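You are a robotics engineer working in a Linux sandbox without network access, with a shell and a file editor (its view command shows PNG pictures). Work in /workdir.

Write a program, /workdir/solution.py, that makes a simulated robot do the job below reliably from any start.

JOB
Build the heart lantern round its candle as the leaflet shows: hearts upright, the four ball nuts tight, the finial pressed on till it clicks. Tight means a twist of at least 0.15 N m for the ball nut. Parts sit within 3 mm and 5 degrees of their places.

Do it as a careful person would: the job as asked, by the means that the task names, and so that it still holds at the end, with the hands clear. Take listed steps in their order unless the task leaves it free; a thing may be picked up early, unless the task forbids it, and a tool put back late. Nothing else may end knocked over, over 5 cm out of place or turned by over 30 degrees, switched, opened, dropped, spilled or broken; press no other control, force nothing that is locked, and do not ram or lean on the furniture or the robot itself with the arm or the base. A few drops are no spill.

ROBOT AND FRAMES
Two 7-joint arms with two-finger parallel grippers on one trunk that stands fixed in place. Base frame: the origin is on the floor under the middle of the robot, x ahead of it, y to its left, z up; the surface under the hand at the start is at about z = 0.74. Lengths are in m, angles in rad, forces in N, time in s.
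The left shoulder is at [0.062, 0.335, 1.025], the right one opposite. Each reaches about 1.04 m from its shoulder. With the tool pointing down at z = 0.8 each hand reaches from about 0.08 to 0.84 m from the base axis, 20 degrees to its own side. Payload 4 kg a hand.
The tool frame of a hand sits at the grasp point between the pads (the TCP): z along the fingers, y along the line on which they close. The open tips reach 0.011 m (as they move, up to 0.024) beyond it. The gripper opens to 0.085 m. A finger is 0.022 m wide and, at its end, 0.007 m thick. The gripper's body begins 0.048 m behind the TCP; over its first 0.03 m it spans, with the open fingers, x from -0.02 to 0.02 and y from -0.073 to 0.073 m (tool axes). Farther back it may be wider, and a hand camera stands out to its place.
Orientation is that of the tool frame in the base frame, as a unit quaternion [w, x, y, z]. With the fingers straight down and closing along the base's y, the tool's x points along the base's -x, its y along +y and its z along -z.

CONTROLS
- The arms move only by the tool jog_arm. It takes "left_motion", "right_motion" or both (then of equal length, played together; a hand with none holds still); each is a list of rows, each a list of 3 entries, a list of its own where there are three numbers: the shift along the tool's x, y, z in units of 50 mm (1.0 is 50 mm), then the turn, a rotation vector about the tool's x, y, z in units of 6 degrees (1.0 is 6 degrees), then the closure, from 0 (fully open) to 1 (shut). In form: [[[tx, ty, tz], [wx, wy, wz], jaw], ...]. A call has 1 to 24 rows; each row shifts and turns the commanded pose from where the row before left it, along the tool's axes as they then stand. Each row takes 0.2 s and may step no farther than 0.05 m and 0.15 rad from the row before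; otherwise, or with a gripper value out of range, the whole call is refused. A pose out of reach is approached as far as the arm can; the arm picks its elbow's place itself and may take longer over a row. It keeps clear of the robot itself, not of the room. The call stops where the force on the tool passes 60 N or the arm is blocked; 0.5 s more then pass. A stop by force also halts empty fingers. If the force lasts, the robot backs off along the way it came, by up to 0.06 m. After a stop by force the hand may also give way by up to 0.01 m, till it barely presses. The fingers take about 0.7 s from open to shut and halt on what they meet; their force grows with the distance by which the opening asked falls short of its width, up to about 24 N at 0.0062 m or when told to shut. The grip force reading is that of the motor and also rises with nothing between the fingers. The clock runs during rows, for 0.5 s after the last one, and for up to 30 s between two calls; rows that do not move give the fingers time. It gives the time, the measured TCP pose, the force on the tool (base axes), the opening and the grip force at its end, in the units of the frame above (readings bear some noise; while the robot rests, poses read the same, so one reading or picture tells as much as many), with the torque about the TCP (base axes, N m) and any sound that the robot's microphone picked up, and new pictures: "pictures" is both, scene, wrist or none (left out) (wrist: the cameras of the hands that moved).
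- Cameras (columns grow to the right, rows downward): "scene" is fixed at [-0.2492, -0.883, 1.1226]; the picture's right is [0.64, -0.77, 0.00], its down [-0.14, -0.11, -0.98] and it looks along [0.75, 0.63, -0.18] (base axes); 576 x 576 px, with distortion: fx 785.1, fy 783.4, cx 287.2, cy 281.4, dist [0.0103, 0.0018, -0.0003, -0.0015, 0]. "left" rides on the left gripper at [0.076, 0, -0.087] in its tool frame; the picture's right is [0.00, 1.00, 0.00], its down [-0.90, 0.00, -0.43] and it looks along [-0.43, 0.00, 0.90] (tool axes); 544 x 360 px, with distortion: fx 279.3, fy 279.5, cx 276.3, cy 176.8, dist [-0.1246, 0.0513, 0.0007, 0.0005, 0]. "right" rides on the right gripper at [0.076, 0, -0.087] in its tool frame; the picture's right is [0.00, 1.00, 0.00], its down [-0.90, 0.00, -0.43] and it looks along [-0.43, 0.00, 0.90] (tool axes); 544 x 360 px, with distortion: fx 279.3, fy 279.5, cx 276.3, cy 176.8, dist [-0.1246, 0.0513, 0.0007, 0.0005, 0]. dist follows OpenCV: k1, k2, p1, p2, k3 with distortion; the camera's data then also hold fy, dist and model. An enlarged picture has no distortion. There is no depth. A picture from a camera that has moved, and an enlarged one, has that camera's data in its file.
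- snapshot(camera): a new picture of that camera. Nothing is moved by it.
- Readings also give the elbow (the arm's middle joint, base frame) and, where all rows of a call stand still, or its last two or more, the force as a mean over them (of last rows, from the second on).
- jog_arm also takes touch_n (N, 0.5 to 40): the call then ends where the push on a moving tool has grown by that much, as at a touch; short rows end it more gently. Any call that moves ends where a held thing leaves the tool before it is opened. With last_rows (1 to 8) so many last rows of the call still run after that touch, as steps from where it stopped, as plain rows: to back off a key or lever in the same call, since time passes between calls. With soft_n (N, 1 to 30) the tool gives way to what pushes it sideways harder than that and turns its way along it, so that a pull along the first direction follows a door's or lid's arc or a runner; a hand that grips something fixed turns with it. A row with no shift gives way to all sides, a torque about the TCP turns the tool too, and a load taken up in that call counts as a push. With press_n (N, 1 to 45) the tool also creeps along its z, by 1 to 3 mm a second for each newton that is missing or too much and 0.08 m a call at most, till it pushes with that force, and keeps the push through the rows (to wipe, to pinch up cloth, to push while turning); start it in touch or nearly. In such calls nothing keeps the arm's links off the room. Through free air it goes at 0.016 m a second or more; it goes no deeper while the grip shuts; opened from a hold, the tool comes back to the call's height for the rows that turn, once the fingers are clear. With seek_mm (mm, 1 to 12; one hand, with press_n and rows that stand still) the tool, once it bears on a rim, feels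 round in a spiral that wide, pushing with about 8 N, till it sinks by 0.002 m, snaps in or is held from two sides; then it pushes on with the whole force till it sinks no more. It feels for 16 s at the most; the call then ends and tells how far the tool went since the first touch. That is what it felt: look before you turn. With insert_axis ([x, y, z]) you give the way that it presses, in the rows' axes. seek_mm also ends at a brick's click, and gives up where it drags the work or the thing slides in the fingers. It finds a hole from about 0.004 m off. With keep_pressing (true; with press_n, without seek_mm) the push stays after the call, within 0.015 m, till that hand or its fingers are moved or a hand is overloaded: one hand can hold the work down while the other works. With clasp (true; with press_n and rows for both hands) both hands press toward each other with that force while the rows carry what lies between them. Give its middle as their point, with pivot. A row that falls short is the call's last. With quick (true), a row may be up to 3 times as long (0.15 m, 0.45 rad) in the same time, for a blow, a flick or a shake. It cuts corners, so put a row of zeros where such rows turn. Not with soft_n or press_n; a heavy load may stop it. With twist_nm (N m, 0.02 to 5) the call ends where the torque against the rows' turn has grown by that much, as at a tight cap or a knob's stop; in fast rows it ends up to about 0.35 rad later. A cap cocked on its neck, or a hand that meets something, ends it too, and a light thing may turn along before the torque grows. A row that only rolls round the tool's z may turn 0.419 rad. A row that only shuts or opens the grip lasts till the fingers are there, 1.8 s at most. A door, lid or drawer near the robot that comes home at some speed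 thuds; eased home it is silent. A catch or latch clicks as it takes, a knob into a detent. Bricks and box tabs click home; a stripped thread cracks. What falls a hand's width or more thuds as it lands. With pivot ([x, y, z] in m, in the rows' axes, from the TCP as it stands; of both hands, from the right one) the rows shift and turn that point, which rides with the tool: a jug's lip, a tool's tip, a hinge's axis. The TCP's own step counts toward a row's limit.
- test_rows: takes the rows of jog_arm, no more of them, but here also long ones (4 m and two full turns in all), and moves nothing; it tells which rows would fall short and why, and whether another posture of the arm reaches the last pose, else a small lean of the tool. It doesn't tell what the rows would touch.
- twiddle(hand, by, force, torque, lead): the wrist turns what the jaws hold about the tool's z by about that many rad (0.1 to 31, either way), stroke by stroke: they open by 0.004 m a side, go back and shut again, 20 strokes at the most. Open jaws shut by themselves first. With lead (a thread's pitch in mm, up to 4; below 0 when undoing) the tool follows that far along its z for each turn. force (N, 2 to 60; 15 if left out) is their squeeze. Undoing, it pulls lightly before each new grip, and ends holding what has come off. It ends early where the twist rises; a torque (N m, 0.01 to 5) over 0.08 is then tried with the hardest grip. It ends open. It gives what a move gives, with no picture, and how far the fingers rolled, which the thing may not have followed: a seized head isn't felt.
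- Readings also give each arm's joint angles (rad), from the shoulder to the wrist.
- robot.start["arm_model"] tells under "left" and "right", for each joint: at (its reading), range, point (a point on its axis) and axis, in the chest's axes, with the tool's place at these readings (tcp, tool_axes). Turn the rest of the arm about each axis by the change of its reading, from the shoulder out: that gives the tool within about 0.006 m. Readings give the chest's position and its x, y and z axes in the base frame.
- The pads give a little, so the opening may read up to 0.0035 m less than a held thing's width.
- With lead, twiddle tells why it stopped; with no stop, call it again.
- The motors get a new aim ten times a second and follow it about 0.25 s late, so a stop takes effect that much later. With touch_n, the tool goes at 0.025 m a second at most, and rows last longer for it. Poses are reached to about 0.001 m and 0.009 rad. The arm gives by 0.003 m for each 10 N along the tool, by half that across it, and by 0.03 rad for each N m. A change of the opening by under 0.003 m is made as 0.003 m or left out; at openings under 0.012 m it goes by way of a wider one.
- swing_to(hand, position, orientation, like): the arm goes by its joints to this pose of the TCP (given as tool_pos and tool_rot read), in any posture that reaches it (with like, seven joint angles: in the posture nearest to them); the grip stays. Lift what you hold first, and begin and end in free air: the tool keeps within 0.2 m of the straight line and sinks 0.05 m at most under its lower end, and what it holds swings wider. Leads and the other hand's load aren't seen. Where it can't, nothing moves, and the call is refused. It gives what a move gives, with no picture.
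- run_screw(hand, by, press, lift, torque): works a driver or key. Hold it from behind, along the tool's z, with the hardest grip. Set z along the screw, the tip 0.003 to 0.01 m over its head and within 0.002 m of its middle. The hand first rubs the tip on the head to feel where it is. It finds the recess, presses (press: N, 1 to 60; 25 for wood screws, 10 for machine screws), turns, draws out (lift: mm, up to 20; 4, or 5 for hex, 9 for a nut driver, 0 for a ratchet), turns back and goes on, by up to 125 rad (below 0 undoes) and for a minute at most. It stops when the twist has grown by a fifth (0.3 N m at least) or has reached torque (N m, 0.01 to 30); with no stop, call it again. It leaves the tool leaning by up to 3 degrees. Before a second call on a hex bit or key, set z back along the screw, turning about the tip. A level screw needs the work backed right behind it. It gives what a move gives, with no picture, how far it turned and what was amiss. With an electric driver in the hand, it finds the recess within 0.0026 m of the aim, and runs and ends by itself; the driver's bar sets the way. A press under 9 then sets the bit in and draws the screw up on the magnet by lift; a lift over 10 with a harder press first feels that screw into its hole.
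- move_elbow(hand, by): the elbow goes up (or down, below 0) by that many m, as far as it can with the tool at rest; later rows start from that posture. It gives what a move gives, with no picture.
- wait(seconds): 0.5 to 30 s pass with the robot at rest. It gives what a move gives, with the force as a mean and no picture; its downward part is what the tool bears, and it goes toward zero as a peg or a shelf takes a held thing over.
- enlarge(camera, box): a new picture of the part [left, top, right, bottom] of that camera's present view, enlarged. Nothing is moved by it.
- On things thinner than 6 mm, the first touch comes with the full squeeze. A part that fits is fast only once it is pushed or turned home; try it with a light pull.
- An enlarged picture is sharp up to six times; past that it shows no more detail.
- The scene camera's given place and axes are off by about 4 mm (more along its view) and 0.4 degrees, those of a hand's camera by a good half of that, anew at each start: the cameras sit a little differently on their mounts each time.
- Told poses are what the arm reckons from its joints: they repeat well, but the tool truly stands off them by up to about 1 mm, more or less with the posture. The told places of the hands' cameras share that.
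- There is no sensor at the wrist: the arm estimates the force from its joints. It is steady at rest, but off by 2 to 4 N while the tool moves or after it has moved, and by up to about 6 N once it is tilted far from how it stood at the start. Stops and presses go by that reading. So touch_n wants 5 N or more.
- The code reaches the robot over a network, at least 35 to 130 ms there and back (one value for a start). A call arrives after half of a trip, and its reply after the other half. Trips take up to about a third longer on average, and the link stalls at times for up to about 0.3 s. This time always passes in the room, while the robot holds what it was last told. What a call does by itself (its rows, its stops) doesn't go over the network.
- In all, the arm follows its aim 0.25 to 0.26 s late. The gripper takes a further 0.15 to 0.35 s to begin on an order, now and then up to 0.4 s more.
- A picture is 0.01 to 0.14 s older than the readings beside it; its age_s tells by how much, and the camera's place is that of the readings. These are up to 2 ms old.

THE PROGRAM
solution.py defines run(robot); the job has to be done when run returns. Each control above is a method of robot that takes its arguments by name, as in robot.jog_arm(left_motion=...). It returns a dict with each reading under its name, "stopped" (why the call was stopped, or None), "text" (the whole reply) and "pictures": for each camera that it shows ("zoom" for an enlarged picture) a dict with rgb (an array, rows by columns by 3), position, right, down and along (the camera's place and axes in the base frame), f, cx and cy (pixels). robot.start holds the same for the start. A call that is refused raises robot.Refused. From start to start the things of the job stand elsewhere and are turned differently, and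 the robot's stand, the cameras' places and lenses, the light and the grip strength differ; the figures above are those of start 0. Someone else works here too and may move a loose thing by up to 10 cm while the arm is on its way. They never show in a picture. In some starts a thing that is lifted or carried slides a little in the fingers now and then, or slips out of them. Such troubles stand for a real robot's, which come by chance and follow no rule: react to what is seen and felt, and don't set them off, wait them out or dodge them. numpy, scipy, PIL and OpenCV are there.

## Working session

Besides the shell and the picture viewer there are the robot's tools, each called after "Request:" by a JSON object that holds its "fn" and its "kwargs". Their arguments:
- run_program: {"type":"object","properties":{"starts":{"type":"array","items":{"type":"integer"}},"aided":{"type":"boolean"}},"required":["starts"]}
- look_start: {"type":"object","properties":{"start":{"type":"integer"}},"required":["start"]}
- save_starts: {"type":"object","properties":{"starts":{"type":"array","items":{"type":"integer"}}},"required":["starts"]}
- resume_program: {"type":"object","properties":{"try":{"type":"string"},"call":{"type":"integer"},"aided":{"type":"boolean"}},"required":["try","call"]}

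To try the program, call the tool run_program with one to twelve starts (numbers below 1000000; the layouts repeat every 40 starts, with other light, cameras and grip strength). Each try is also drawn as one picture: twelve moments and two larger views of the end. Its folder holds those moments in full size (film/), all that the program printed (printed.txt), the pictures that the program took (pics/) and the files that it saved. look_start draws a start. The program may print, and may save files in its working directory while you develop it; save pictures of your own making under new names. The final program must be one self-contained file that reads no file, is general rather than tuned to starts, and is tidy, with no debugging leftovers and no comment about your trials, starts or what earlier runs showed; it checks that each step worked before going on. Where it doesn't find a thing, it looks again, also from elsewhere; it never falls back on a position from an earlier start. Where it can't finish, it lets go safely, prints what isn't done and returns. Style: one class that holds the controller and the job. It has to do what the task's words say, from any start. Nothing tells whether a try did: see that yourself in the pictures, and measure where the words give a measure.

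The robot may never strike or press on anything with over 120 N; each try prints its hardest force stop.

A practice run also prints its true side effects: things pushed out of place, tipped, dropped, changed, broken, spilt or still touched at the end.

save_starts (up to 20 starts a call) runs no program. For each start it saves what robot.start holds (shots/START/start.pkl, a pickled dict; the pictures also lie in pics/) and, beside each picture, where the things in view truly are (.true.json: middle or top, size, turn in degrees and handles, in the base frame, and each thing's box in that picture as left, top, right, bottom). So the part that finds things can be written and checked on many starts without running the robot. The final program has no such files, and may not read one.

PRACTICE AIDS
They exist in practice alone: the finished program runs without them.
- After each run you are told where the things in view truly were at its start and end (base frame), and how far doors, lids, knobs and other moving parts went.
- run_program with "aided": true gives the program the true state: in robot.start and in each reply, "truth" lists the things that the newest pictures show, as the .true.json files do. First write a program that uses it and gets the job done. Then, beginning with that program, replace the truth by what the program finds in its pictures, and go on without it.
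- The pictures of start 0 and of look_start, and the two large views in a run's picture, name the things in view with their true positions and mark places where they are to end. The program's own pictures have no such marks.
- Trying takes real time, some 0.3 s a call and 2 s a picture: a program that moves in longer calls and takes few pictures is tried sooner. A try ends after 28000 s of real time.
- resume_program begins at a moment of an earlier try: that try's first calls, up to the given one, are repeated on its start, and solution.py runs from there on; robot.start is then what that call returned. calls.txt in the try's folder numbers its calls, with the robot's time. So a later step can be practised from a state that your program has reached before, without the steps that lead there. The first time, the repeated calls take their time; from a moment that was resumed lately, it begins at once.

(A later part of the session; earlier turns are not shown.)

```bash
cd /workdir && cat src/50_find.py
```

```text
    # ------------------------------------------------------------ finding things

    def all(self, *kinds):
        return [thing for thing in self.things if thing.kind in kinds]

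    def one(self, kind):
        return self.all(kind)[0]

    def add(self, kind, seat, on=None):
        """Lists a thing; its seat is its pose on what it stands on, or in the room."""
        pose = on.pose @ seat if on else seat
        self.things.append(SimpleNamespace(kind=kind, pose=pose, seat=seat, on=on, grip=None,
                                           built=None, lost=False))

    def put(self, thing, pose):
        """Notes where a thing is, and with it all that stands on it."""
        thing.pose = pose
        for other in self.things:
            if other.on is thing:
                other.pose = pose @ other.seat

    def surface(self, places):
        """The height of the table, a rack, or the lantern's base or roof under these places."""
        height = np.full(np.shape(places)[:-1], TABLE)
        for thing in self.all("post rack", "panel rack", "base", "roof"):
            if thing.kind.endswith("rack") or thing.built and not thing.lost:
                half = SOLIDS[thing.kind][0][1]
                local = (np.asarray(places)[..., :2] - thing.pose[:2, 3]) @ thing.pose[:2, :2]
                height = np.maximum(height, (abs(local) < half[:2]).all(-1) * (thing.pose[2, 3] + 2 * half[2]))
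        return height

    def find(self, kind, views, low, high, count=1):
        """The poses of up to so many things of a kind that rest in an area."""
        stance, yaws = STANCES.get(kind, frame()), np.array(YAWS.get(kind, [0])) * DEG
        others, rows = self.obstacles(), []
        area = np.stack(np.meshgrid(*np.linspace(low, high, 60).T), -1)
        for level in np.unique(self.surface(area)):
            part = area[self.surface(area) == level]
            places, scores, best = self.search(views, OUTLINES[kind], raised(stance, level), yaws,
                                               part.min(0) - 0.015, part.max(0) + 0.015, others)
            good = (scores > MATCH.get(kind, 0.5)) & (self.surface(places) == level)
            rows.append(np.column_stack([places[good], np.full(good.sum(), level), best[good], scores[good]]))
        rows, poses = np.vstack(rows), []
        while len(poses) < count:
            for pose, solid in others:
                rows = rows[distance(rows[:, :3] + 0.008 * UP, pose, solid) > 0.003]
            if not len(rows):
                break
            best = rows[rows[:, 4].argmax()]
            poses.append(frame(best[:3], yaw=best[3]) @ stance)
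            others = [(poses[-1], solid) for solid in SOLIDS.get(kind, [])]
        return poses

    def hover(self, hand, x, y):
        """Goes high over the table, with the camera straight down."""
        self.travel(hand, downward([x, y, 1.11], np.pi, -25.5 * DEG))

    def sweep(self, attempt):
        """Pictures of the whole table, from other places with each attempt."""
        x, shift = ((0.56, 0), (0.48, -0.07), (0.62, -0.04))[attempt]
        views = []
        for hand, ys in (("right", (-0.36, -0.14)), ("left", (0.44, 0.25, 0.06))):
            self.use(hand)
            for y in ys:
                self.hover(hand, x, y + shift)
                views.append(self.look(hand))
        return views

    def survey(self):
        """Finds the table's edge, the racks, the leaflet and all parts, and sets up the cameras."""
        views = []
        for attempt in range(3):
            views += self.sweep(attempt)
            missing = self.take_stock(views)
            if not missing:
                break
        else:
            raise Trouble(f"the {missing} wasn't found")
        for hand in HANDS:
            self.calibrate(hand)
        for view in views:
            view.eye = view.told @ self.mount[view.hand]
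        for rack in self.all("post rack", "panel rack"):
            self.put(rack, self.fit(views, OUTLINES[rack.kind], rack.pose, (5, 5, 0, 0, 0, 2), reach=0.007,
                                    covers=self.obstacles([rack]))[0])

    def take_stock(self, views):
        """Lists the things in these pictures; gives the first kind that is missing."""
        self.things, self.fixtures = [], []
        edge = self.find("table", views, (0.2, -0.02), (0.55, 0.02))
        if not edge:
            return "table"
        self.front = edge[0][0, 3]
        for kind, low, high in (("panel rack", (self.front + 0.12, -0.6), (0.8, -0.15)),
                                ("post rack", (self.front + 0.12, 0.05), (0.8, 0.55)),
                                ("leaflet", (self.front + 0.385, -0.15), (self.front + 0.47, 0.15))):
            poses = self.find(kind, views, low, high)
            if not poses:
                return kind
            self.add(kind, poses[0])
        for y in (-0.087, -0.029, 0.029, 0.087):
            self.add("post", frame([0.1, y, 0.003], yaw=np.pi / 2), self.one("post rack"))
        for x, y, colour in ((0.0675, -0.064, "red"), (0.0675, 0.064, "pink"),
                             (0.1225, 0.064, "red"), (0.1225, -0.064, "pink")):
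            self.add(colour + " panel", frame([x, y, 0.003], yaw=-np.pi / 2), self.one("panel rack"))
        for kind, count in (("roof", 1), ("base", 1), ("cup", 1), ("candle", 1), ("finial", 1), ("nut", 4)):
            poses = self.find(kind, views, (self.front, -0.55), (0.9, 0.65), count)
            if len(poses) < count:
                return kind
            for pose in poses:
                self.add(kind, pose)
        self.wall = max(0.54, self.one("post rack").pose[1, 3] + 0.28)
        self.fixtures = [(frame([self.front, 0, TABLE]), block((0, 900), (-900, 900), (-50, 0))),
                         (frame([0, self.wall, TABLE]), block((0, 1200), (0, 200), (0, 900)))]
        return None

    def calibrate(self, hand):
        """Finds how the camera sits on the hand, from views of the base from several sides."""
        base = self.one("base")
        self.use(hand)
        for _ in range(3):
            views = []
            for yaw, pitch, shift in ((180, -25, (0.07, 0.03)), (100, 0, (0.02, 0.04)), (180, 0, (0.03, -0.04)),
                                      (260, 0, (0.02, -0.04))):
                pose = downward(base.pose[:3, 3] + 0.2 * UP, yaw * DEG, pitch * DEG) @ frame([-shift[0], shift[1], 0])
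                while self.slack(hand, pose) < 0:
                    pose[:2, 3] -= 0.02 * self.stretch(hand, pose)[:2]
                self.travel(hand, pose)
                views.append(self.look_at(hand, apply(base.pose, square(80, 18))))
            pose, share = self.fit(views, OUTLINES["base"], base.pose, (5, 5, 0, 0, 0, 3), reach=0.007,
                                   covers=self.obstacles([base]), calibrate=True)
            if share > 0.78:
                base.pose = pose
                return
            self.mount[hand] = np.eye(4)
            self.recover(base)
            self.use(hand)
        raise Trouble(f"the {hand} camera couldn't be set up")

    def locate(self, views, kind, pose, yaws, shifts, cell, covers=None):
        """Which of a pose's turns and shifts matches the pictures best: (score, pose)."""
        poses = [frame(pose[:3, 3], turn(yaw * DEG * UP) @ pose[:3, :3]) for yaw in yaws]
        scores = self.match(views, outlines_of(kind, pose), poses, shifts, cell, covers)
        liking = scores - 0.002 / cell * np.linalg.norm(shifts, axis=1) * (covers is not None)
        k, j = np.unravel_index(liking.argmax(), scores.shape)
        return scores[k, j], frame(shifts[j]) @ poses[k]

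    def spot(self, hand, thing, radius=0.012):
        """Looks closely at a thing where it is thought to be, and notes where it is."""
        outlines, play = outlines_of(thing.kind, thing.pose), play_of(thing.kind, thing.pose)
        top, held = np.vstack(outlines[0][0]), self.held[hand]
        view = self.look_at(hand, apply(thing.pose, top), radius + 0.005)
        covers = self.obstacles([thing])
        if held:
            covers += [(view.tool @ held.grip, solid) for solid in SOLIDS[held.kind]]
        cell = np.clip(np.ptp(top, axis=0).max() / 44, 0.5 * MM, 1.2 * MM)
        score, pose = self.locate([view], thing.kind, thing.pose, np.unique(np.arange(-3, 4) * play[5]),
                                  lattice(*[span(radius, cell)] * 2, [0]), cell, covers)
        pose, share = self.fit([view], outlines, pose, play, reach=2.5 * cell, covers=covers)
        if min(score, share) < 0.45:
            thing.lost = True
            raise Trouble(f"the {thing.kind} isn't where it was")
        if thing.on and not (thing.built and thing.kind == "post"):
            change = pose @ inverse(thing.pose) if thing.kind == "roof" else frame((pose - thing.pose)[:3, 3])
            self.put(thing.on, change @ thing.on.pose)
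        self.put(thing, pose)

    def landmark(self):
        """The part by which the lantern is found: its base or, once that is on, its roof."""
        return self.one("roof" if self.one("roof").built else "base")

    def free_hand(self, place):
        """The empty hand nearest to a place, with the other one out of its way."""
        hand = min(HANDS, key=lambda hand: abs(self.shoulder[hand][1] - place[1]) + bool(self.held[hand]))
        self.use(hand)
        return hand

    def scan(self, kind, place):
        """Poses round about a place at which a thing of this kind may be."""
        hand, views = self.free_hand(place), []
        for dx, dy in ((-0.05, -0.12), (-0.15, 0), (-0.05, 0.12)):
            self.hover(hand, np.clip(place[0] + dx, 0.42, 0.6), np.clip(place[1] + dy, -0.45, 0.44))
            views.append(self.look_at(hand, apply(frame([*place, TABLE]), square(160, 80 * (kind in LYING)))))
        if kind not in LYING:
            return self.find(kind, views, place - 0.16, place + 0.16)
        places = lattice(*[span(0.18, 0.003)] * 2, [0]) + [*place, 0]
        places[:, 2] = self.surface(places)
        places = np.unique(np.vstack([places, np.minimum(places, [9, 9, TABLE + 0.003])]), axis=0)
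        for pose, solid in self.obstacles():
            places = places[distance(places + 0.05 * UP, pose, solid) > 0.006]
        stances = [(frame(), UPRIGHT_YAWS[kind])]
        if kind not in PANELS:
            stances += [(lying(kind, slope * DEG), range(0, 360, 4)) for slope in (0, -14, 14, -35, 35, 60)]
        matches = [self.locate(views, kind, frame([*place, TABLE]) @ stance, yaws, places - [*place, TABLE], 0.003)
                   for stance, yaws in stances]
        poses = [pose for score, pose in sorted(matches, key=lambda match: -match[0])[:2] if score > 0.5]
        return self.fit_red_patch(views, place) + poses if kind in PANELS else poses

    def confirm(self, kind, pose):
        """Looks closely from three sides at where a thing may be; gives its pose, or None."""
        cloud, views = apply(pose, skin(kind)), []
        x, y, _ = cloud.mean(0)
        hand, covers = self.free_hand((x, y)), self.obstacles()
        place = [max(x, 0.35), y, max(cloud[:, 2].max() + 0.11, 0.95)]
        for swing in (-1.3, 0, 1.3):
            self.approach(hand, downward(place, np.pi + swing) @ frame([0.02, 0, 0]))
            views.append(self.look_at(hand, cloud, 0.012))
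        if fallen(kind, pose):
            pose = (self.fit_red_patch(views, (x, y)) + [pose])[0] if kind in PANELS else pose
            middle = middle_of(kind, pose)
            play = {"post": (5, 5, 5, 7, 4, 3), "candle": (5, 5, 5, 7, 4, 0)}.get(kind, (5, 5, 5, 4, 4, 4))
            pose, share = max((self.fit(views, FALLEN[kind], start, play, middle, 0.008, covers) for start in (
                pose, middle @ frame(rotation=turn([0, np.pi, 0])) @ inverse(middle) @ pose)), key=lambda fit: fit[1])
        else:
            pose, play = frame(pose[:3, 3], yaw=yaw_of(pose)) if kind in LYING else pose, play_of(kind, pose)
            yaws = np.add.outer(np.arange(-3, 4) * play[5], (0, 90, 180, 270) if kind == "post" else 0)
            score, pose = self.locate(views, kind, pose, np.unique(yaws),
                                      lattice(*[span(0.007, MM)] * 2, span(0.012, 2 * MM)), MM, covers)
            pose, share = self.fit(views, OUTLINES[kind], pose, play + (0, 0, 3, 0, 0, 0), reach=0.003, covers=covers)
            share = min(score, share)
        twin = any(gap(other.pose, pose)[0] < 0.012 for other in self.things
                   if SOLIDS[other.kind] is SOLIDS[kind] and not other.lost)
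        if share < (0.65 if fallen(kind, pose) else 0.5) or twin:
            return None
        return self.face_up(views, kind, pose) if kind in PANELS else pose

    def hunt(self, thing):
        """The pose of a lost thing; it is looked for round about, and then all over the table."""
        last = thing.pose[:2, 3]
        places = sorted(lattice(self.front + np.array([0.1, 0.32]), span(0.44, 0.22)),
                        key=lambda place: np.linalg.norm(place - last))
        for place in [last, *places]:
            for guess in self.scan(thing.kind, place):
                if (pose := self.confirm(thing.kind, guess)) is not None:
                    return pose
        raise Stuck(f"the {thing.kind} wasn't found again")

    def recover(self, thing):
        """Finds a thing again. What has come out of the lantern has to be built in anew."""
        whole = thing is self.landmark() or thing.kind == "base"
        if thing.built and not whole:
            self.recover(self.landmark())
        thing.lost = True
        pose = self.confirm(thing.kind, thing.pose) if thing.built else None
        if thing.built and whole:
            self.put(self.one("base"), (self.hunt(thing) if pose is None else pose)
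                     @ inverse(thing.pose) @ self.one("base").pose)
        elif pose is None:
            self.done = [step for step in self.done if step != thing.built]
            thing.on, thing.built = None, None
            self.put(thing, self.hunt(thing))
        thing.lost = False
```

```bash
cd /workdir && cat src/60_handle.py
```

```text
    # ------------------------------------------------------------ taking and putting

    def holds(self, thing):
        """The tool poses, in the thing's frame, with which it may be taken."""
        level = frame(rotation=thing.pose[:3, :3].T)
        if thing.kind == "base":
            return [frame(yaw=side) @ downward([0, 0.0486, 0.028], yaw) for side in QUARTERS for yaw in (0, np.pi)]
        if thing.kind in ("post", "candle") and fallen(thing.kind, thing.pose):
            return [across(thing.kind, shift * LYING[thing.kind][1] * MM, yaw, lean * DEG) for shift in (0, 0.35, -0.35)
                    for yaw in QUARTERS[1::2] for lean in (0, -12, 12, -24, -36)]
        if thing.kind in PANELS:
            return [frame(0.015 * UP, turn([lean * DEG, 0, 0])) @ downward(height * UP, yaw)
                    for height in (0.1, 0.107) for yaw in (0, np.pi) for lean in sorted(range(-8, 9), key=abs)]
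        if thing.kind == "nut":
            height = 0.009 if tilt_of(thing.pose) < 10 * DEG else 0.011
            return [level @ pinch(height, 0.024, yaw, lean * DEG) for yaw in ALL_ROUND for lean in range(0, -31, -6)]
        if thing.kind == "finial":
            return [frame(middle * UP) @ level @ pinch(0.007, width, yaw_of(thing.pose) + yaw + flip, lean * DEG)
                    for middle, width, yaw in ((0, 0.035, np.pi / 2), (-0.0156, 0.047, 0))
                    for flip in (0, np.pi) for lean in range(30, -31, -6)]
        height, yaws, leans = {"cup": (0.037, ALL_ROUND, (0, -6, -12)), "candle": (0.066, ALL_ROUND, (0, -6, -12, -18)),
                               "post": (0.14, QUARTERS, (0, -3, -6, -9)), "roof": (0.038, QUARTERS, (0,))}[thing.kind]
        return [downward([0, 0, height], yaw, lean * DEG) for yaw in yaws for lean in leans]

    def cramp(self, thing, pose, hold):
        """How short of room the open hand is on its way to a hold on a thing at this pose."""
        body, tool = self.body(opening(thing.kind, hold)), pose @ hold
        room = self.clearance([backed(tool, way) for way in (0.008, 0.03, 0.06)], body, [thing], 0.008)
        touching = room < MM or self.clearance([raised(tool, MM)], body, [thing], 0.003) < 0.002
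        return np.inf if touching else 60 * (0.008 - room)

    def effort(self, hand, thing, pose, holds):
        """How awkward the easiest of these holds is, on a thing at this pose."""
        least = np.inf
        for strain, k in sorted((self.strain(hand, pose @ hold), k) for k, hold in enumerate(holds)
                                if self.reaches(hand, pose @ hold) and self.reaches(hand, raised(pose @ hold, 0.05))):
            if strain < least:
                least = min(least, strain + self.cramp(thing, pose, holds[k]))
        return least

    def plan(self, hand, thing, goals, holds=None):
        """The best way to take a thing so that it can be put at one of the goals: (merit, hold, goal)."""
        best = (-np.inf, None, None)
        for hold in holds or self.holds(thing):
            pose, grip = thing.pose @ hold, settled(thing.kind, hold)
            if not (self.reaches(hand, pose) and self.reaches(hand, self.lifted(thing, pose))):
                continue
            merit = -self.strain(hand, pose) - 2 * (np.pi - tilt_of(pose)) - 30 * girth(thing.kind, hold)
            if merit < best[0]:
                continue
            merit -= self.cramp(thing, thing.pose, hold)
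            for strain, k in sorted((self.strain(hand, goal @ grip), k) for k, goal in enumerate(goals)
                                    if self.reaches(hand, raised(goal @ grip, 0.02))):
                if merit - strain > best[0] and (total := merit - strain - self.cramp(thing, goals[k], grip)) > best[0]:
                    best = (total, hold, goals[k])
        return best

    @staticmethod
    def lifted(thing, pose):
        """The tool pose at which a thing is free of what it stood in."""
        if thing.kind in PANELS:
            return backed(pose, 0.03)
        return raised(pose, 0.016 if thing.kind == "post" else 0.012)

    def settle(self, hand, pose):
        if gap(self.aim[hand], pose)[0] < 0.006 and gap(self.aim[hand], pose)[1] < 5 * DEG:
            self.move(hand, pose, rest=1)
        else:
            self.travel(hand, pose)

    def feel(self, hand, goal, force=8.0):
        """Moves straight toward the goal till something is touched; gives the distance left."""
        self.move(hand, goal, step=0.005, touch_n=force)
        return np.linalg.norm(self.tool(hand)[:3, 3] - goal[:3, 3])

    def grasp(self, hand, thing, goals, holds=None):
        """Finds the thing, comes down on it and shuts the fingers; gives the goal that suits the grip."""
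        holds = holds or self.holds(thing)
        for _ in range(4):
            _, hold, goal = self.plan(hand, thing, goals, holds)
            if hold is None:
                raise Trouble(f"there is no room or reach to take the {thing.kind}")
            width, spread, before = girth(thing.kind, hold), opening(thing.kind, hold), thing.pose
            over = -apply(inverse(hold), skin(thing.kind))[:, 2].min()
            self.jaw[hand] = 1 - spread / OPENING
            aside = frame([0, 0.03 * (thing.kind in PANELS), 0])
            self.settle(hand, backed(thing.pose @ hold, max(over + 0.035, 0.06)) @ aside)
            self.spot(hand, thing)
            if apart(before, thing.pose) > 0.005:
                continue
            pose = thing.pose @ hold
            self.follow(hand, [self.leaned(hand, backed(pose, max(over + way, 0.025))) for way in (0.034, 0.028)])
            if self.feel(hand, pose) < 0.003 and abs(self.set_jaw(hand, 0) - width + 0.0015) < 0.003:
                thing.grip = inverse(settled(thing.kind, inverse(thing.pose) @ self.tool(hand)))
                self.held[hand] = thing
                return goal
            self.release(hand, spread)
            holds = [other for other in holds if gap(other, hold)[1] > 20 * DEG] or holds
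        raise Trouble(f"the {thing.kind} couldn't be taken")

    def release(self, hand, spread=None):
        """Opens the fingers and draws the hand back."""
        self.set_jaw(hand, spread or opening(self.held[hand].kind, inverse(self.held[hand].grip)))
        self.held[hand] = None
        self.follow(hand, [self.leaned(hand, backed(self.aim[hand], way)) for way in np.linspace(0.01, 0.05, 4)])

    def take(self, hand, thing, goals, holds=None):
        """Grasps a thing and draws it from where it stands; gives the goal that suits the grip."""
        self.use(hand)
        goal = self.grasp(hand, thing, goals, holds)
        thing.on = None
        self.move(hand, self.lifted(thing, self.aim[hand]), step=0.006)
        return goal

    def carry(self, hand, pose):
        """Brings the held thing to a pose."""
        self.settle(hand, pose @ inverse(self.held[hand].grip))

    def sight(self, hand, slides=None):
        """How the held thing lies in the fingers, in which it may have slid or swung: (grip, share seen)."""
        thing, cell = self.held[hand], 0.6 * MM
        outlines = PANEL_ENDS[np.sign(thing.grip[0, 0])] if thing.kind in PANELS else OUTLINES[thing.kind]
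        cloud = np.vstack([cloud for clouds, _, _ in outlines for cloud in clouds])
        view, covers = self.look_at(hand, apply(self.tool(hand) @ thing.grip, cloud), 0.012), self.obstacles()
        swing, shift, sink = slides or SLIDES.get(thing.kind, (9, 2.4, 20))
        swings = span(swing * DEG, 1.2 * DEG)
        poses = [view.tool @ frame(rotation=turn([0, angle, 0])) @ thing.grip for angle in swings]
        aside, down = lattice(span(shift * MM, cell), np.arange(-5, sink * MM / cell) * cell).T
        shifts = np.outer(aside, view.tool[:3, 0]) - np.outer(down, UP)
        scores = (self.match([view], outlines, poses, shifts, cell, covers)
                  - np.outer(abs(swings), 0.7 + 300 * abs(down) * (sink < 30))
                  - 25 * abs(aside) / shift - 50 * abs(down) / sink)
        k, j = np.unravel_index(scores.argmax(), scores.shape)
        play = (shift, 0.7, 2, *np.multiply((0.7, 2, 0.7), swing > 0))
        still, slid = (self.fit([view], outlines, start, play, view.tool, 0.002, covers)
                       for start in (view.tool @ thing.grip, frame(shifts[j]) @ poses[k]))
        pose, share = still if still[1] > slid[1] - 0.03 else slid
        return inverse(view.tool) @ pose, share

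    def inspect(self, hand, slides=None):
        """Notes how the held thing lies in the fingers; gives its pose."""
        thing = self.held[hand]
        grip, share = self.sight(hand, slides)
        if share < (0.7 if thing.kind in PANELS else 0.4):
            raise Trouble(f"the {thing.kind} isn't seen in the fingers")
        thing.grip = grip
        return self.seen[hand] @ grip

    def set_down(self, hand, goal):
        """Stands the held thing on a surface."""
        thing = self.held[hand]
        self.carry(hand, raised(goal, 0.02))
        self.feel(hand, raised(goal, -0.006) @ inverse(thing.grip), 5)
        thing.pose = goal
        self.release(hand)

    def line_up(self, hand, goal, height):
        """Turns the held thing, so high over the goal, as the goal asks; gives the aim that brings it there."""
        thing = self.held[hand]
        for _ in range(3):
            pose = self.inspect(hand)
            if gap(pose, goal)[1] < 0.7 * DEG:
                break
            self.move(hand, raised(goal, height) @ inverse(thing.grip), step=0.005, rest=1)
        lever = pose[:3, 3] - (pose @ inverse(thing.grip))[:3, 3]
        return frame(goal[:3, 3] - lever, self.aim[hand][:3, :3])

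    def steer(self, hand, goal, home, heights, tolerance):
        """Lowers the held thing through these heights till a picture has it right over the goal;
        gives the aim that takes it from there to the goal."""
        for _ in range(4):
            self.follow(hand, [raised(home, height) for height in heights], rest=1)
            miss = apply(inverse(goal), (self.look(hand).tool @ self.held[hand].grip)[:3, 3])
            home = raised(self.aim[hand], -miss[2])
            if (abs(miss[:2]) < tolerance).all():
                break
            home = frame(goal[:3, :2] @ -miss[:2] * 0.7) @ home
        return home

    def insert(self, hand, seat, depth, force):
        """Pushes the held thing into its seat (a pose in the base's frame), which is so deep."""
        thing, base = self.held[hand], self.one("base")
        for _ in range(4):
            self.carry(hand, raised(base.pose @ seat, depth + 0.012))
            if thing.kind != "roof":
                self.spot(hand, self.landmark())
            home = self.line_up(hand, base.pose @ seat, depth + 0.012)
            self.move(hand, raised(home, depth + 0.004), step=0.005)
            self.feel(hand, raised(home, -0.006), force)
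            if self.tool(hand)[2, 3] < home[2, 3] + 0.003:
                self.build_in(thing, seat)
                return
            self.move(hand, raised(home, depth + 0.012), step=0.006)
        raise Trouble(f"the {thing.kind} didn't go into its seat")

    def seated(self, kind, corner):
        """The post or nut at a corner of the lantern."""
        return min((thing for thing in self.all(kind) if thing.built),
                   key=lambda thing: np.linalg.norm(thing.seat[:2, 3] / MM - CORNERS[corner]))

    def build_in(self, thing, seat):
        """Notes that a thing is part of the lantern, and by which step."""
        thing.on, thing.seat, thing.built = self.one("base"), seat, self.step
        thing.pose = thing.on.pose @ seat
```

```bash
cd /workdir && cat src/70_job.py src/75_panel.py
```

```text
    # ------------------------------------------------------------ making room

    def choose_site(self):
        """A place between the racks where both hands reach over the whole lantern."""
        racks = [(rack.pose, SOLIDS[rack.kind][0]) for rack in self.all("post rack", "panel rack")]

        def merit(site):
            rim = apply(site, filling(SOLIDS["base"][0]))
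            room = min(distance(rim, *rack).min() for rack in racks)
            reach = min(self.slack(hand, downward(apply(site, [0.055, y, 0.29])))
                        for hand, y in (("left", -0.055), ("right", 0.055)))
            return 4 * min(room, 0.02) + min(reach, 0.02) - 0.05 * apart(site, self.one("base").pose)

        return max((frame([x, y, TABLE]) for x in max(self.front + 0.08, 0.49) + np.arange(8) * 0.01
                    for y in np.arange(-12, 13) * 0.01), key=merit)

    def drag_path(self):
        """Poses of the base from where it is to the site."""
        start = self.one("base").pose
        return [frame(start[:3, 3] + part * (self.site - start)[:3, 3], yaw=(1 - part) * yaw_of(start))
                for part in np.linspace(0, 1, 12)]

    def crowding(self, points):
        """How far points lie inside the room that the base needs on its way and at the site."""
        solid = SOLIDS["base"][0]
        points = np.array(points) * [1, 1, 0] + (TABLE + 0.009) * UP
        way = np.min([distance(points, pose, solid) for pose in self.drag_path()], 0)
        return np.maximum(0.05 - way, 0.075 - distance(points, self.site, solid))

    def free_places(self, thing, hand):
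        """Level places on a hand's side of the table, those with the most room round them first."""
        ys = np.arange(0.1, min(self.wall - 0.125, 0.44), 0.01) if hand == "left" else np.arange(-0.5, 0.1, 0.01)
        places = lattice(np.arange(self.front + 0.06, 0.72, 0.01), ys, [0])
        places[:, 2] = self.surface(places)
        level = np.all([self.surface(places + offset) == places[:, 2] for offset in disc(45, count=12)], 0)
        places = places[level & (self.crowding(places) < -0.02) & (places[:, 2] < TABLE + 0.02)]
        racks = self.all("post rack", "panel rack")
        room = np.min([distance(places + 0.01 * UP, other.pose, solid) for other in self.things
                       if not any(other is one for one in (thing, *racks)) for solid in SOLIDS[other.kind]], 0)
        merit = (np.minimum(room, 0.06) + 0.2 * np.minimum(room, 0.15) + places[:, 2]
                 - 0.08 * np.linalg.norm(abs(places[:, :2]) - [0.54, 0.27], axis=1) - np.maximum(places[:, 0] - 0.65, 0))
        places = places[np.argsort(-merit)]
        while len(places):
            yield frame(places[0])
            places = places[np.linalg.norm(places - places[0], axis=1) > 0.055]

    def shift(self, thing, goals, holds=None):
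        """Moves a thing to one of the goals, with the hand that suits it."""
        hand = max(HANDS, key=lambda hand: self.plan(hand, thing, goals, holds)[0] + 0.5 * (hand == "left")
                   - 99 * bool(self.held[hand]))
        self.set_down(hand, self.take(hand, thing, goals, holds))

    def put_aside(self, thing):
        stance = STANCES.get(thing.kind, frame())
        self.shift(thing, self.spreads(thing, stance, self.holds(thing)))

    def spreads(self, thing, stance, *choices, hand="left"):
        """Poses in this stance, on free ground, at which the hand has easy reach and room for a hold of each choice."""
        best = (np.inf, None)
        for _, place in zip(range(10), self.free_places(thing, hand)):
            poses = [place @ frame(yaw=yaw) @ stance for yaw in ALL_ROUND]
            costs = np.array([max(self.effort(hand, thing, pose, holds) for holds in choices) for pose in poses])
            costs[[self.clearance([raised(pose, 0.012)], skin(thing.kind), [thing]) < 0.006 for pose in poses]] = np.inf
            if costs.min() < best[0] - 0.03:
                best = (costs.min(), [pose for pose, cost in zip(poses, costs) if cost < costs.min() + 0.05])
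            if best[0] < 0.08:
                break
        if best[1] is None:
            raise Stuck(f"there is no room to put down the {thing.kind}")
        return best[1]

    def stage(self, thing, stance, holds):
        """Lays a thing so that the left hand can take it easily with one of the holds."""
        effort = self.effort("left", thing, thing.pose, holds)
        if effort > 0.15:
            poses = self.spreads(thing, stance, holds)
            if effort > self.effort("left", thing, poses[0], holds) + 0.15:
                self.shift(thing, poses)

    def turn_over(self, thing, stance, new_stance, holds):
        """Takes a thing with the hand leaning one way, and sets it down with the hand leaning the other way."""
        self.stage(thing, stance, holds)
        self.set_down("left", self.take("left", thing, self.spreads(thing, new_stance, holds), holds))

    # ------------------------------------------------------------ the steps

    def place_base(self):
        """Slides the base to the site, with one finger in its recess."""
        base = self.one("base")
        self.site = self.choose_site()
        for thing in self.all("candle") + self.all("cup", "finial", "nut"):
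            if self.crowding([thing.pose[:3, 3]])[0] > 0:
                self.put_aside(thing)
        hand = max(HANDS, key=lambda hand: self.plan(hand, base, [self.site])[0])
        self.use(hand)
        self.grasp(hand, base, [self.site])
        self.follow(hand, [pose @ inverse(base.grip) for pose in self.drag_path()])
        pose = self.aim[hand] @ base.grip
        base.pose = frame([*pose[:2, 3], TABLE], yaw=yaw_of(pose))
        self.release(hand)
        self.spot(hand, base)
        if apart(base.pose, self.site) > 0.01 or abs(yaw_of(base.pose)) > 6 * DEG:
            raise Trouble("the base didn't slide to its site")
        base.built = self.step

    def fit_part(self, hand, thing, seats, depth, force):
        base = self.one("base")
        if fallen(thing.kind, thing.pose):
            self.turn_over(thing, lying(thing.kind), frame(), [across(thing.kind, 0.012, -np.pi / 2, -48 * DEG)])
            self.recover(thing)
        if fallen(thing.kind, thing.pose):
            raise Trouble(f"the {thing.kind} fell over again")
        if self.held[hand] is not thing:
            thing.seat = inverse(base.pose) @ self.take(hand, thing, [base.pose @ seat for seat in seats])
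        self.insert(hand, thing.seat, depth, force)
        self.release(hand)

    def fit_cup(self):
        self.fit_part("left", self.one("cup"), [frame([0, 0, 0.005], yaw=yaw) for yaw in ALL_ROUND[::2]], 0.013, 10)

    def fit_candle(self):
        self.fit_part("left", self.one("candle"), [frame([0, 0, 0.009], yaw=yaw) for yaw in ALL_ROUND[::2]], 0.025, 10)

    def fit_post(self, corner):
        post = next(post for post in self.all("post") if not post.built)
        seat = frame([*np.array(CORNERS[corner]) * MM, 0.006], yaw=QUARTERS[corner])
        self.fit_part("left", post, [seat], 0.012, 15)

    def find_grooves(self, hand, side, seat):
        """Where a panel has to go, from close pictures of the two posts, taken with the panel a little aside."""
        base = self.one("base")
        goal = base.pose @ seat
        aside = 0.035 * np.sign(goal[:3, 1] @ (self.shoulder[hand] - goal[:3, 3]))
        self.carry(hand, goal @ frame([0, aside, 0.182], yaw=2 * DEG))
        self.spot(hand, base)
        ends = []
        for corner, groove in ((side, [0.0065, 0, 0]), ((side + 1) % 4, [0, 0.0065, 0])):
            post = self.seated("post", corner)
            self.spot(hand, post, 0.005)
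            ends.append(apply(post.pose, groove))
        way, yaw = ends[1] - ends[0], yaw_of(goal)
        return frame([*np.mean(ends, 0)[:2], goal[2, 3]], yaw=yaw + wrap(np.arctan2(way[1], way[0]) - yaw, np.pi))

    def enter_grooves(self, hand, goal):
        """Brings the panel's foot between the studs and a little way into the grooves; gives the aim that
        takes it home, or None if it caught on a post."""
        panel = self.held[hand]
        self.move(hand, raised(goal, 0.182) @ inverse(panel.grip), step=0.01, rest=1)
        home = self.steer(hand, goal, self.line_up(hand, goal, 0.182), (0.16, 0.15, 0.143, 0.139, 0.136),
                          (0.001, 0.0005))
        short = self.feel(hand, raised(home, 0.122), 6)
        grip, share = self.sight(hand)
        if short < 0.0025 and abs((grip - panel.grip)[0, 3]) < 0.006 and share > 0.55:
            return home
        self.move(hand, raised(home, 0.182), step=0.008)
        return None

    def fit_panel(self, colour, side):
        base, panel = self.one("base"), next(panel for panel in self.all(colour + " panel") if not panel.built)
        seat = frame(yaw=QUARTERS[side]) @ frame([0, -0.055, 0.018])
        seats = [seat, seat @ frame(yaw=np.pi)] if colour == "red" else [seat]
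        if not any(thing is panel for thing in self.held.values()):
            if fallen(panel.kind, panel.pose):
                self.lift_by_rim(panel)
            else:
                self.take("right", panel, [base.pose @ seat for seat in seats])
        hand = "left" if self.held["left"] is panel else "right"
        self.use(hand)
        while fallen(panel.kind, panel.pose):
            self.walk_round(hand)
        panel.seat = min(seats, key=lambda seat: self.strain(hand, base.pose @ seat @ inverse(panel.grip)))
        for _ in range(4):
            home = self.enter_grooves(hand, self.find_grooves(hand, side, panel.seat))
            if home is None:
                continue
            self.feel(hand, raised(home, -0.009), 10)
            if self.tool(hand)[2, 3] < home[2, 3] + 0.007:
                self.build_in(panel, panel.seat)
                self.release(hand)
                return
            self.move(hand, raised(home, 0.182), step=0.008)
        raise Stuck(f"a {colour} panel didn't go into its grooves")

    def fit_roof(self):
        """The roof hides the lantern from the hand that holds it, so an empty hand looks first."""
        base, hand = self.one("base"), "left" if self.held["right"] else "right"
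        self.use(hand)
        self.travel(hand, downward(apply(base.pose, [0.02, np.copysign(0.08, self.shoulder[hand][1]), 0.2]), np.pi))
        self.spot(hand, base)
        self.use("right")
        self.fit_part("right", self.one("roof"), [frame([0, 0, 0.148])], 0.015, 10)

    # ------------------------------------------------------------ a fallen panel

    def rim_plan(self, panel):
        """The best way to take a fallen panel by its rim: (hand, hold), or None if no part of it stands free."""
        options, body = [], self.body(RIM_OPENING)
        for (x, z), swing in product(RIM, ALL_ROUND - np.pi):
            if abs(x + 32 * np.sin(swing)) < 50.5 and abs(z - 64 + 32 * np.cos(swing)) < 64:
                continue
            for flip, lean, hand in product((0, np.pi), (0, 15 * DEG, 30 * DEG), HANDS):
                hold = rim_hold(x, z, swing, flip, np.copysign(lean, -panel.pose[2, 1]))
                pose = panel.pose @ hold
                if pose[2, 2] < -0.2 and all(self.reaches(hand, near) for near in (
                        pose, backed(pose, 0.05), raised(pose, 0.09))):
                    options.append((self.strain(hand, pose) + 0.3 * lean + 0.1 * abs(swing) + 0.2 * (hand == "right"),
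                                    hand, hold))
        best = (np.inf, None)
        for cost, hand, hold in sorted(options, key=lambda option: option[0]):
            if cost < best[0]:
                room = self.clearance([backed(panel.pose @ hold, way) for way in (0, 0.025, 0.05)], body, [panel], 0.01)
                if room > 0.004 and cost + 50 * (0.01 - room) < best[0]:
                    best = (cost + 50 * (0.01 - room), (hand, hold))
        return best[1]

    def way_to_edge(self, panel):
        """Poses in which a fallen panel slides round all that stands about, till it juts over the table's front edge."""
        cell, middle, flat = 0.01, middle_of(panel.kind, panel.pose)[:3, 3], abs(panel.pose[2, 1]) > 0.995
        xs, ys = self.front + 0.016 + np.arange(-9, 55) * cell, middle[1] + span(0.55, cell)
        yaws = span(110 * DEG * flat, 10 * DEG)
        points, taken = lattice(xs, ys, TABLE + np.array([0.012, 0.034, 0.06])), 0
        for without, weight in (([panel], 0.3), ([panel, *self.all("nut", "finial")], 5)):
            room = np.min([distance(points, *obstacle) for obstacle in self.obstacles(without)[1:]], 0)
            taken += weight * ((room < 0.002) + 0.05 * np.clip(1 - room / 0.02, 0, 1)).reshape(len(xs), -1, 3).sum(-1)
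        face, toll = (apply(panel.pose, skin(panel.kind)) - middle) / cell, []
        for yaw in yaws:
            shape = np.zeros((19, 19))
            cv2.fillConvexPoly(shape, cv2.convexHull(np.int32(np.rint(apply(frame(yaw=yaw), face)[:, 1::-1] + 9))), 1)
            toll.append(np.maximum(cv2.filter2D(taken, -1, shape)[9:], 0) + 0.01)
        toll, moves = np.array(toll), lattice(*[(-1, 0, 1)] * 3)
        lengths = (np.hypot(moves[:, 1], moves[:, 2]) + 4 * abs(moves[:, 0])).reshape(3, 3, 3)
        cost = np.full(toll.shape, 1e9)
        cost[:, 0, abs(ys) < 0.3] = toll[:, 0, abs(ys) < 0.3]
        for _ in range(90):
            cost = np.minimum(cost, grey_erosion(cost, structure=-lengths, mode="nearest") + toll)
        cost, way = np.pad(cost, 1, constant_values=np.inf), []
        a, x, y = len(yaws) // 2, abs(xs[9:] - middle[0]).argmin(), len(ys) // 2
        for _ in range(12 if flat else 6):
            a, x, y = moves[(cost[a:a + 3, x:x + 3, y:y + 3] + lengths).argmin()] + (a, x, y)
            way.append(frame([xs[x + 9], ys[y], middle[2]], yaw=yaws[a]) @ frame(-middle) @ panel.pose)
        return way

    def drag(self, panel):
        """Presses on a fallen panel and slides it some way toward the table's front edge: with shut fingers
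        on its middle or, if it has to turn, with open fingers on two of its corners."""
        way, face = self.way_to_edge(panel), middle_of(panel.kind, panel.pose)
        for thing in self.all("nut", "finial"):
            if min(distance(apply(thing.pose, skin(thing.kind)), pose, *PANEL).min() for pose in way) < 0.01:
                self.put_aside(thing)
        changes = [pose @ inverse(panel.pose) for pose in way]
        hand, turning = self.free_hand(face[:2, 3]), abs(yaw_of(changes[-1])) > DEG
        width, force = (OPENING, 14) if turning else (0, 8)
        places = lattice([0], [0], (-0.051, 0.051)) if turning else lattice(span(0.025, 0.025), [0], span(0.025, 0.025))
        body = self.body(width)

        def merit(pose):
            room = self.clearance([raised(change @ pose, 0.02) for change in changes[::2]], body, [panel], 0.012)
            return (40 * room - max(self.strain(hand, pose), self.strain(hand, changes[-1] @ pose))
                    - 5 * (apart(pose, face) + pose[2, 3]) + 3 * pose[0, 3])

        pose = max((downward(point + tip_reach(width) * UP, yaw_of(face) + yaw) for point in apply(face, places)
                    for yaw in (QUARTERS[1::2] if turning else ALL_ROUND[::2])), key=merit)
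        self.jaw[hand] = 1 - width / OPENING
        self.travel(hand, raised(pose, 0.04))
        self.feel(hand, self.leaned(hand, raised(pose, -0.02)), 6)
        self.follow(hand, [self.aim[hand]], rest=3, press_n=force)
        path = [self.aim[hand]] + [self.leaned(hand, change @ self.aim[hand]) for change in changes]
        self.follow(hand, [blend(a, b, part) for a, b in zip(path, path[1:]) for part in (0.5, 1)], press_n=force)
        self.move(hand, raised(self.aim[hand], 0.04))
        panel.pose = way[-1]
        self.recover(panel)

    def lift_by_rim(self, panel):
        """Slides a fallen panel till part of its rim stands free, and lifts it by that."""
        for _ in range(9):
            if plan := self.rim_plan(panel):
                break
            self.drag(panel)
        else:
            raise Stuck("a fallen panel couldn't be got at")
        hand, hold = plan
        pose = panel.pose @ hold
        self.use(hand)
        self.jaw[hand] = 1 - RIM_OPENING / OPENING
        self.travel(hand, backed(pose, 0.05))
        if self.feel(hand, pose) > 0.005:
            self.move(hand, backed(pose, 0.05))
            panel.lost = True
            raise Trouble("the fingers didn't get round a fallen panel")
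        self.set_jaw(hand, 0)
        panel.grip, self.held[hand] = inverse(settled(panel.kind, hold)), panel
        self.move(hand, raised(pose, 0.09), step=0.006)

    def walk_round(self, hand):
        """Stands the held panel on an edge; the fingers open a little and slide on round its rim, toward its top."""
        panel = self.held[hand]
        hold = inverse(panel.grip)
        swing, flip = np.arctan2(-hold[0, 2], -hold[2, 2]), np.pi * (hold[1, 1] < 0)
        side, quarter = np.sign(swing), int(np.ceil(abs(swing) / (90 * DEG) - 0.56))
        x, z, swing, height = ((0, 91, 0, 64), (26, 104, 45, 50.5), (26, 24, 135, 64))[quarter]
        stance = frame(height * MM * UP, turn([0, -side * quarter * np.pi / 2, 0])) @ frame(-0.064 * UP)
        onward = rim_hold(side * x, z, side * swing * DEG, flip)
        goal = self.spreads(panel, stance, [hold], [onward], hand=hand)[0]
        self.carry(hand, raised(goal, 0.025))
        self.feel(hand, raised(goal, -0.015) @ hold, 5)
        self.set_jaw(hand, 0.016)
        self.move(hand, raised(goal @ hold, max((goal @ (onward - hold))[2, 3], 0)), step=0.006)
        self.move(hand, goal @ onward, step=0.008, rest=1)
        self.set_jaw(hand, 0)
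        panel.grip = inverse(settled(panel.kind, inverse(goal) @ self.look(hand).tool))
        if quarter == 0:
            self.inspect(hand, (0.5, 15, 2))
        panel.pose = goal
        self.move(hand, raised(self.aim[hand], 0.03), step=0.01)
```

```bash
cd /workdir && cat src/80_top.py src/90_run.py
```

```text
    # ------------------------------------------------------------ the nuts

    def round_views(self, nut):
        """Three tool poses round a nut from which the left hand sees it."""
        place = nut.pose[:3, 3] + 0.07 * UP
        way = place - self.shoulder["left"]
        return [downward(place, np.arctan2(way[1], way[0]) + np.pi + swing) for swing in (-2.1, 0, 2.1)]

    def find_hole(self, views, middle):
        """The direction in which a nut's hole faces, or None if none of the pictures shows it."""
        ways, sums, counts = ball(1000, 1500), 0, 0
        rings = np.array([[(disc(radius, 9, count=8)) @ align(UP, way).T for radius in (1.6, 5.2)] for way in ways])
        for view in views:
            sight = view.eye[:3, 3] - middle
            facing = ways @ sight > 0.3 * np.linalg.norm(sight)
            pixels = self.project(view, middle + rings)
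            red = map_coordinates(self.layers(view, "any")[0], pixels.T[::-1], order=1, mode="nearest").T
            sums += facing * (1 - red[:, 0].mean(1) / np.maximum(np.quantile(red[:, 1], 0.2, axis=1), 1))
            counts += facing
        darkness = sums / np.maximum(counts, 1) + 0.03 * counts
        return ways[darkness.argmax()] if darkness.max() > 0.42 else None

    def examine(self, nut):
        """Looks at a nut from three sides and notes how it lies."""
        poses = self.round_views(nut)
        if not all(self.reaches("left", pose) for pose in poses) or self.clearance(poses, self.body(0.04), [nut]) < 0.02:
            self.put_aside(nut)
        self.use("left")
        self.jaw["left"], views = 1 - 0.04 / OPENING, []
        for pose in self.round_views(nut):
            self.approach("left", pose)
            if not views:
                self.spot("left", nut, 0.028)
            views.append(self.look_at("left", apply(nut.pose, ball(16, 30))))
        pose, share = self.fit(views, OUTLINES["nut"], frame(nut.pose[:3, 3]), (3, 3, 3, 0, 0, 0), reach=0.005,
                               covers=self.obstacles([nut]))
        if share < 0.65:
            nut.lost = True
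            raise Trouble("a nut isn't where it was")
        hole = self.find_hole(views, pose[:3, 3])
        lie = STANCES["nut"] if hole is None else frame(yaw=np.arctan2(hole[1], hole[0])) @ tipped(np.arccos(-hole[2]))
        nut.pose = frame([*pose[:2, 3], self.surface(pose[:3, 3])]) @ lie

    def stand_up(self, nut):
        """Brings a nut to stand on its flat. It falls onto it from under 35 degrees, and else rolls hole up."""
        for _ in range(10):
            self.examine(nut)
            tilt = tilt_of(nut.pose)
            if tilt < DEG:
                return
            step = min(tilt, 102 * DEG) if tilt < 133 * DEG else tilt - 112 * DEG
            hold = (frame(rotation=turn([0, tilt, 0])) @ downward([0, 0, 0], np.pi, -0.56 * step)
                    @ frame([0.0009 * step, 0, 0.0037 - tip_reach(0.024)]))
            self.turn_over(nut, tipped(tilt), raised(tipped(tilt - step), 0.002), [hold])
        raise Stuck("a nut couldn't be stood on its flat")

    def twist(self, hand, by, torque):
        """Turns the nut between the fingers; gives how far, and whether the twist rose to the torque."""
        reply = self.call("twiddle", hand=hand, by=by, force=15, torque=torque, lead=1.0)
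        self.aim[hand], self.jaw[hand] = self.tool(hand), 1 - self.width(hand) / OPENING
        return reply.get("fingers rolled", 0), "rose to the torque" in (reply["stopped"] or "")

    def find_stud(self, hand, seat):
        """Where the nut's middle has to go, from a close picture of its stud."""
        pose = raised(self.one("base").pose @ seat, -0.009)
        view = self.look_at(hand, apply(pose, OUTLINES["stud"][0][0][0]))
        pose, share = self.fit([view], OUTLINES["stud"], pose, (2, 2, 0, 0, 0, 0), reach=0.003)
        if share < 0.45:
            raise Trouble("a stud isn't where it should be")
        return apply(pose, 0.009 * UP)

    def set_on_stud(self, hand, seat):
        """Sets the held nut on the end of its stud; gives the nut's pose once it is run down."""
        base, nut = self.one("base"), self.held[hand]
        goal = min((base.pose @ seat @ frame(yaw=yaw) for yaw in ALL_ROUND),
                   key=lambda goal: abs(self.posture(hand, goal @ inverse(nut.grip))[6] + 1.2))
        for _ in range(4):
            self.carry(hand, raised(goal, 0.033))
            self.spot(hand, self.landmark())
            goal[:3, 3] = self.find_stud(hand, seat)
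            stud = inverse(base.pose) @ goal
            home = self.steer(hand, goal, self.line_up(hand, goal, 0.033), (0.018, 0.013, 0.01), 0.0005)
            self.feel(hand, raised(home, -0.003), 5)
            self.spot(hand, self.landmark())
            pose = self.inspect(hand)
            if apart(pose, base.pose @ stud) < 0.0018 and 0.002 < (pose - goal)[2, 3] < 0.009:
                return frame([*pose[:2, 3], goal[2, 3]])
            self.move(hand, raised(home, 0.02), step=0.005)
        raise Trouble("a nut couldn't be set on its stud")

    def run_down(self, hand, nut, goal):
        """Turns a nut till it bears on the roof; the hand is set on it afresh between the spells of turning."""
        turned = 0
        for by in (6, 13, 13, 8, 4, 4, 4, 4):
            rolled, rose = self.twist(hand, by, 0.06)
            turned, self.held[hand] = turned + rolled, None
            if rose and turned > 25:
                return self.release(hand, 0.04)
            rest = max(0.0058 - turned * MM / (2 * np.pi), 0)
            if self.width(hand) < 0.02:
                self.release(hand, 0.04)
                nut.pose = raised(goal, rest)
                self.spot(hand, nut, 0.004)
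            hold = pinch(0.009, 0.024, yaw_of(self.tool(hand)) + np.pi, 0)
            self.move(hand, raised(goal @ hold, rest / 2), step=0.006)
        self.release(hand, 0.04)
        raise Stuck("a nut didn't run down its stud")

    def fit_nut(self, corner):
        base, hand = self.one("base"), "left"
        nut = min((nut for nut in self.all("nut") if not nut.built), key=lambda nut: apart(nut.pose, base.pose))
        self.stand_up(nut)
        seat = frame([*np.array(CORNERS[corner]) * MM, 0.165])
        self.take(hand, nut, [base.pose @ seat @ frame(yaw=yaw) for yaw in ALL_ROUND],
                  [pinch(0.009, 0.024, yaw, 0) for yaw in ALL_ROUND])
        self.run_down(hand, nut, self.set_on_stud(hand, seat))
        self.build_in(nut, seat)

    def tighten(self, corner):
        """Tightens a nut while the other hand holds the lantern by the opposite one."""
        nut, opposite = self.seated("nut", corner), self.seated("nut", corner - 2)
        hand = "left" if nut.pose[1, 3] > opposite.pose[1, 3] else "right"
        helper, outward = OTHER[hand], np.pi / 2 if hand == "left" else -np.pi / 2
        self.use(helper)
        self.grasp(helper, opposite, [opposite.pose], [pinch(0.009, 0.024, outward + swing, 25 * DEG)
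                                                       for swing in (0, -0.3, 0.3)])
        self.grasp(hand, nut, [nut.pose], [pinch(0.009, 0.024, yaw, 0) for yaw in ALL_ROUND])
        tight = any(self.twist(hand, 1.5, torque)[1] for torque in (0.22, 0.22, 0.19, 0.17))
        self.release(hand)
        self.release(helper)
        if not tight:
            raise Trouble("a nut didn't come tight")

    # ------------------------------------------------------------ the finial

    def meeting(self, thing, holds):
        """A pose for a thing, low over the table, at which both hands have reach and room for their holds."""
        across = holds[1][:3, 2] - holds[0][:3, 2]
        level, options = align(across, [0, 1, 0]), []
        for y, z, roll, pitch in product(span(0.24, 0.06), (0.84, 0.88, 0.93, 1.0, 1.06), (-0.17, 0, 0.17), ALL_ROUND):
            pose = frame(rotation=turn([roll, 0, 0]) @ turn([0, pitch, 0]) @ level)
            pose[:3, 3] = [max(self.front + 0.13, 0.52), y, z] - apply(pose, holds[1][:3, 3])
            tools = [pose @ hold for hold in holds]
            if max(tool[2, 2] for tool in tools) < 0.1 and all(map(self.reaches, HANDS, tools)):
                options.append((2 * z + 0.2 * abs(roll) + sum(tool[2, 2] for tool in tools) / 4
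                                + sum(map(self.strain, HANDS, tools)), pose))
        for _, pose in sorted(options, key=lambda option: option[0]):
            if (self.clearance([pose], skin(thing.kind), [thing]) > 0.02
                    and not any(self.cramp(thing, pose, hold) for hold in holds)):
                return pose
        raise Stuck(f"there is no room to hand over the {thing.kind}")

    def hand_over(self, finial):
        """The left hand takes the finial by its lobes and offers its faces to the right hand."""
        giver = frame(rotation=STANCES["finial"][:3, :3].T) @ pinch(0.007, 0.035, -np.pi / 2, 0)
        taker = downward([0, 0, 0.006], np.pi)
        place = self.meeting(finial, (giver, taker))
        self.stage(finial, STANCES["finial"], [giver])
        self.take("left", finial, [place], [giver])
        self.carry("left", place)
        pose = self.inspect("left") @ frame([0, 0.001, 0]) @ taker
        self.jaw["right"] = 1 - 0.028 / OPENING
        self.travel("right", pose @ frame(-0.04 * UP))
        if self.feel("right", pose) > 0.003 or abs(self.set_jaw("right", 0) - 0.013) > 0.003:
            self.release("right", 0.028)
            raise Trouble("the finial couldn't be handed over")
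        grip = inverse(self.tool("right")) @ self.tool("left") @ finial.grip
        self.release("left")
        finial.grip, self.held["right"] = frame(grip[:3, 3] * [1, 0, 1], taker[:3, :3].T), finial

    def fit_finial(self):
        """Sets the finial in the roof, its heart along the red panels, and presses till it clicks."""
        base, finial, hand = self.one("base"), self.one("finial"), "right"
        if self.held[hand] is not finial:
            self.hand_over(finial)
        self.use(hand)
        seat = min((frame([0, 0, 0.211], yaw=yaw) for yaw in QUARTERS[1::2]),
                   key=lambda seat: self.strain(hand, base.pose @ seat @ inverse(finial.grip)))
        self.insert(hand, seat, 0.01, 6)
        clicked = any(self.follow(hand, [self.aim[hand]], rest=9, press_n=force).get("heard")
                      for force in (18, 26, 32, 38, 45, 45))
        self.move(hand, raised(self.aim[hand], 0.002))
        self.release(hand, 0.03)
        if not clicked:
            raise Stuck("the finial didn't click")

    # ------------------------------------------------------------ the whole job

    def steps(self):
        """The leaflet's steps that are still to do, in their order: name, method and arguments."""
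        steps = [("finding the parts", self.survey), ("the base", self.place_base), ("the cup", self.fit_cup),
                 ("the candle", self.fit_candle),
                 *((f"post {k + 1}", self.fit_post, k) for k in range(4)),
                 *((f"red panel {k + 1}", self.fit_panel, "red", 2 * k + 1) for k in range(2)),
                 *((f"pink panel {k + 1}", self.fit_panel, "pink", 2 * k) for k in range(2)),
                 ("the roof", self.fit_roof),
                 *((f"nut {k + 1}", self.fit_nut, k) for k in range(4)),
                 *((f"tightening nut {k + 1}", self.tighten, k) for k in range(4)),
                 ("the finial", self.fit_finial)]
        return [step for step in steps if step[0] not in self.done]

    def advance(self):
        self.step, method, *arguments = self.steps()[0]
        if not any(thing.built == self.step for thing in self.things):
            method(*arguments)
        self.done.append(self.step)

    def regroup(self):
        """After trouble: lets go of what is built in, puts small things back and finds what was lost."""
        for hand, thing in self.held.items():
            if thing and (thing.built or thing.kind == "base"):
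                self.release(hand)
            elif thing and (thing.kind in ("cup", "candle", "nut") or (hand, thing.kind) == ("left", "finial")
                            or thing.kind == "post" and fallen("post", thing.pose)):
                self.set_down(hand, thing.pose)
        for thing in self.things:
            if thing.lost:
                self.recover(thing)

    def attempt(self, action):
        """Does something, afresh after each trouble; gives the last trouble if it can't be done."""
        for count in range(6):
            try:
                if count:
                    self.regroup()
                return action()
            except Stuck as error:
                return error
            except (Trouble, self.robot.Refused) as error:
                trouble = error
        return trouble

    def withdraw(self):
        """Puts down what the hands still hold and takes them clear."""
        for hand, thing in self.held.items():
            if thing and not thing.built:
                self.set_down(hand, thing.pose)
            elif thing:
                self.release(hand)
        for hand in HANDS:
            self.park(hand)

    def build(self):
        while self.steps():
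            if trouble := self.attempt(self.advance):
                print(f"Stopped because {trouble}. Not done: {', '.join(name for name, *_ in self.steps())}.")
                break
        else:
            print("The lantern is built.")
        self.attempt(self.withdraw)


def run(robot):
    LanternBuilder(robot).build()
```

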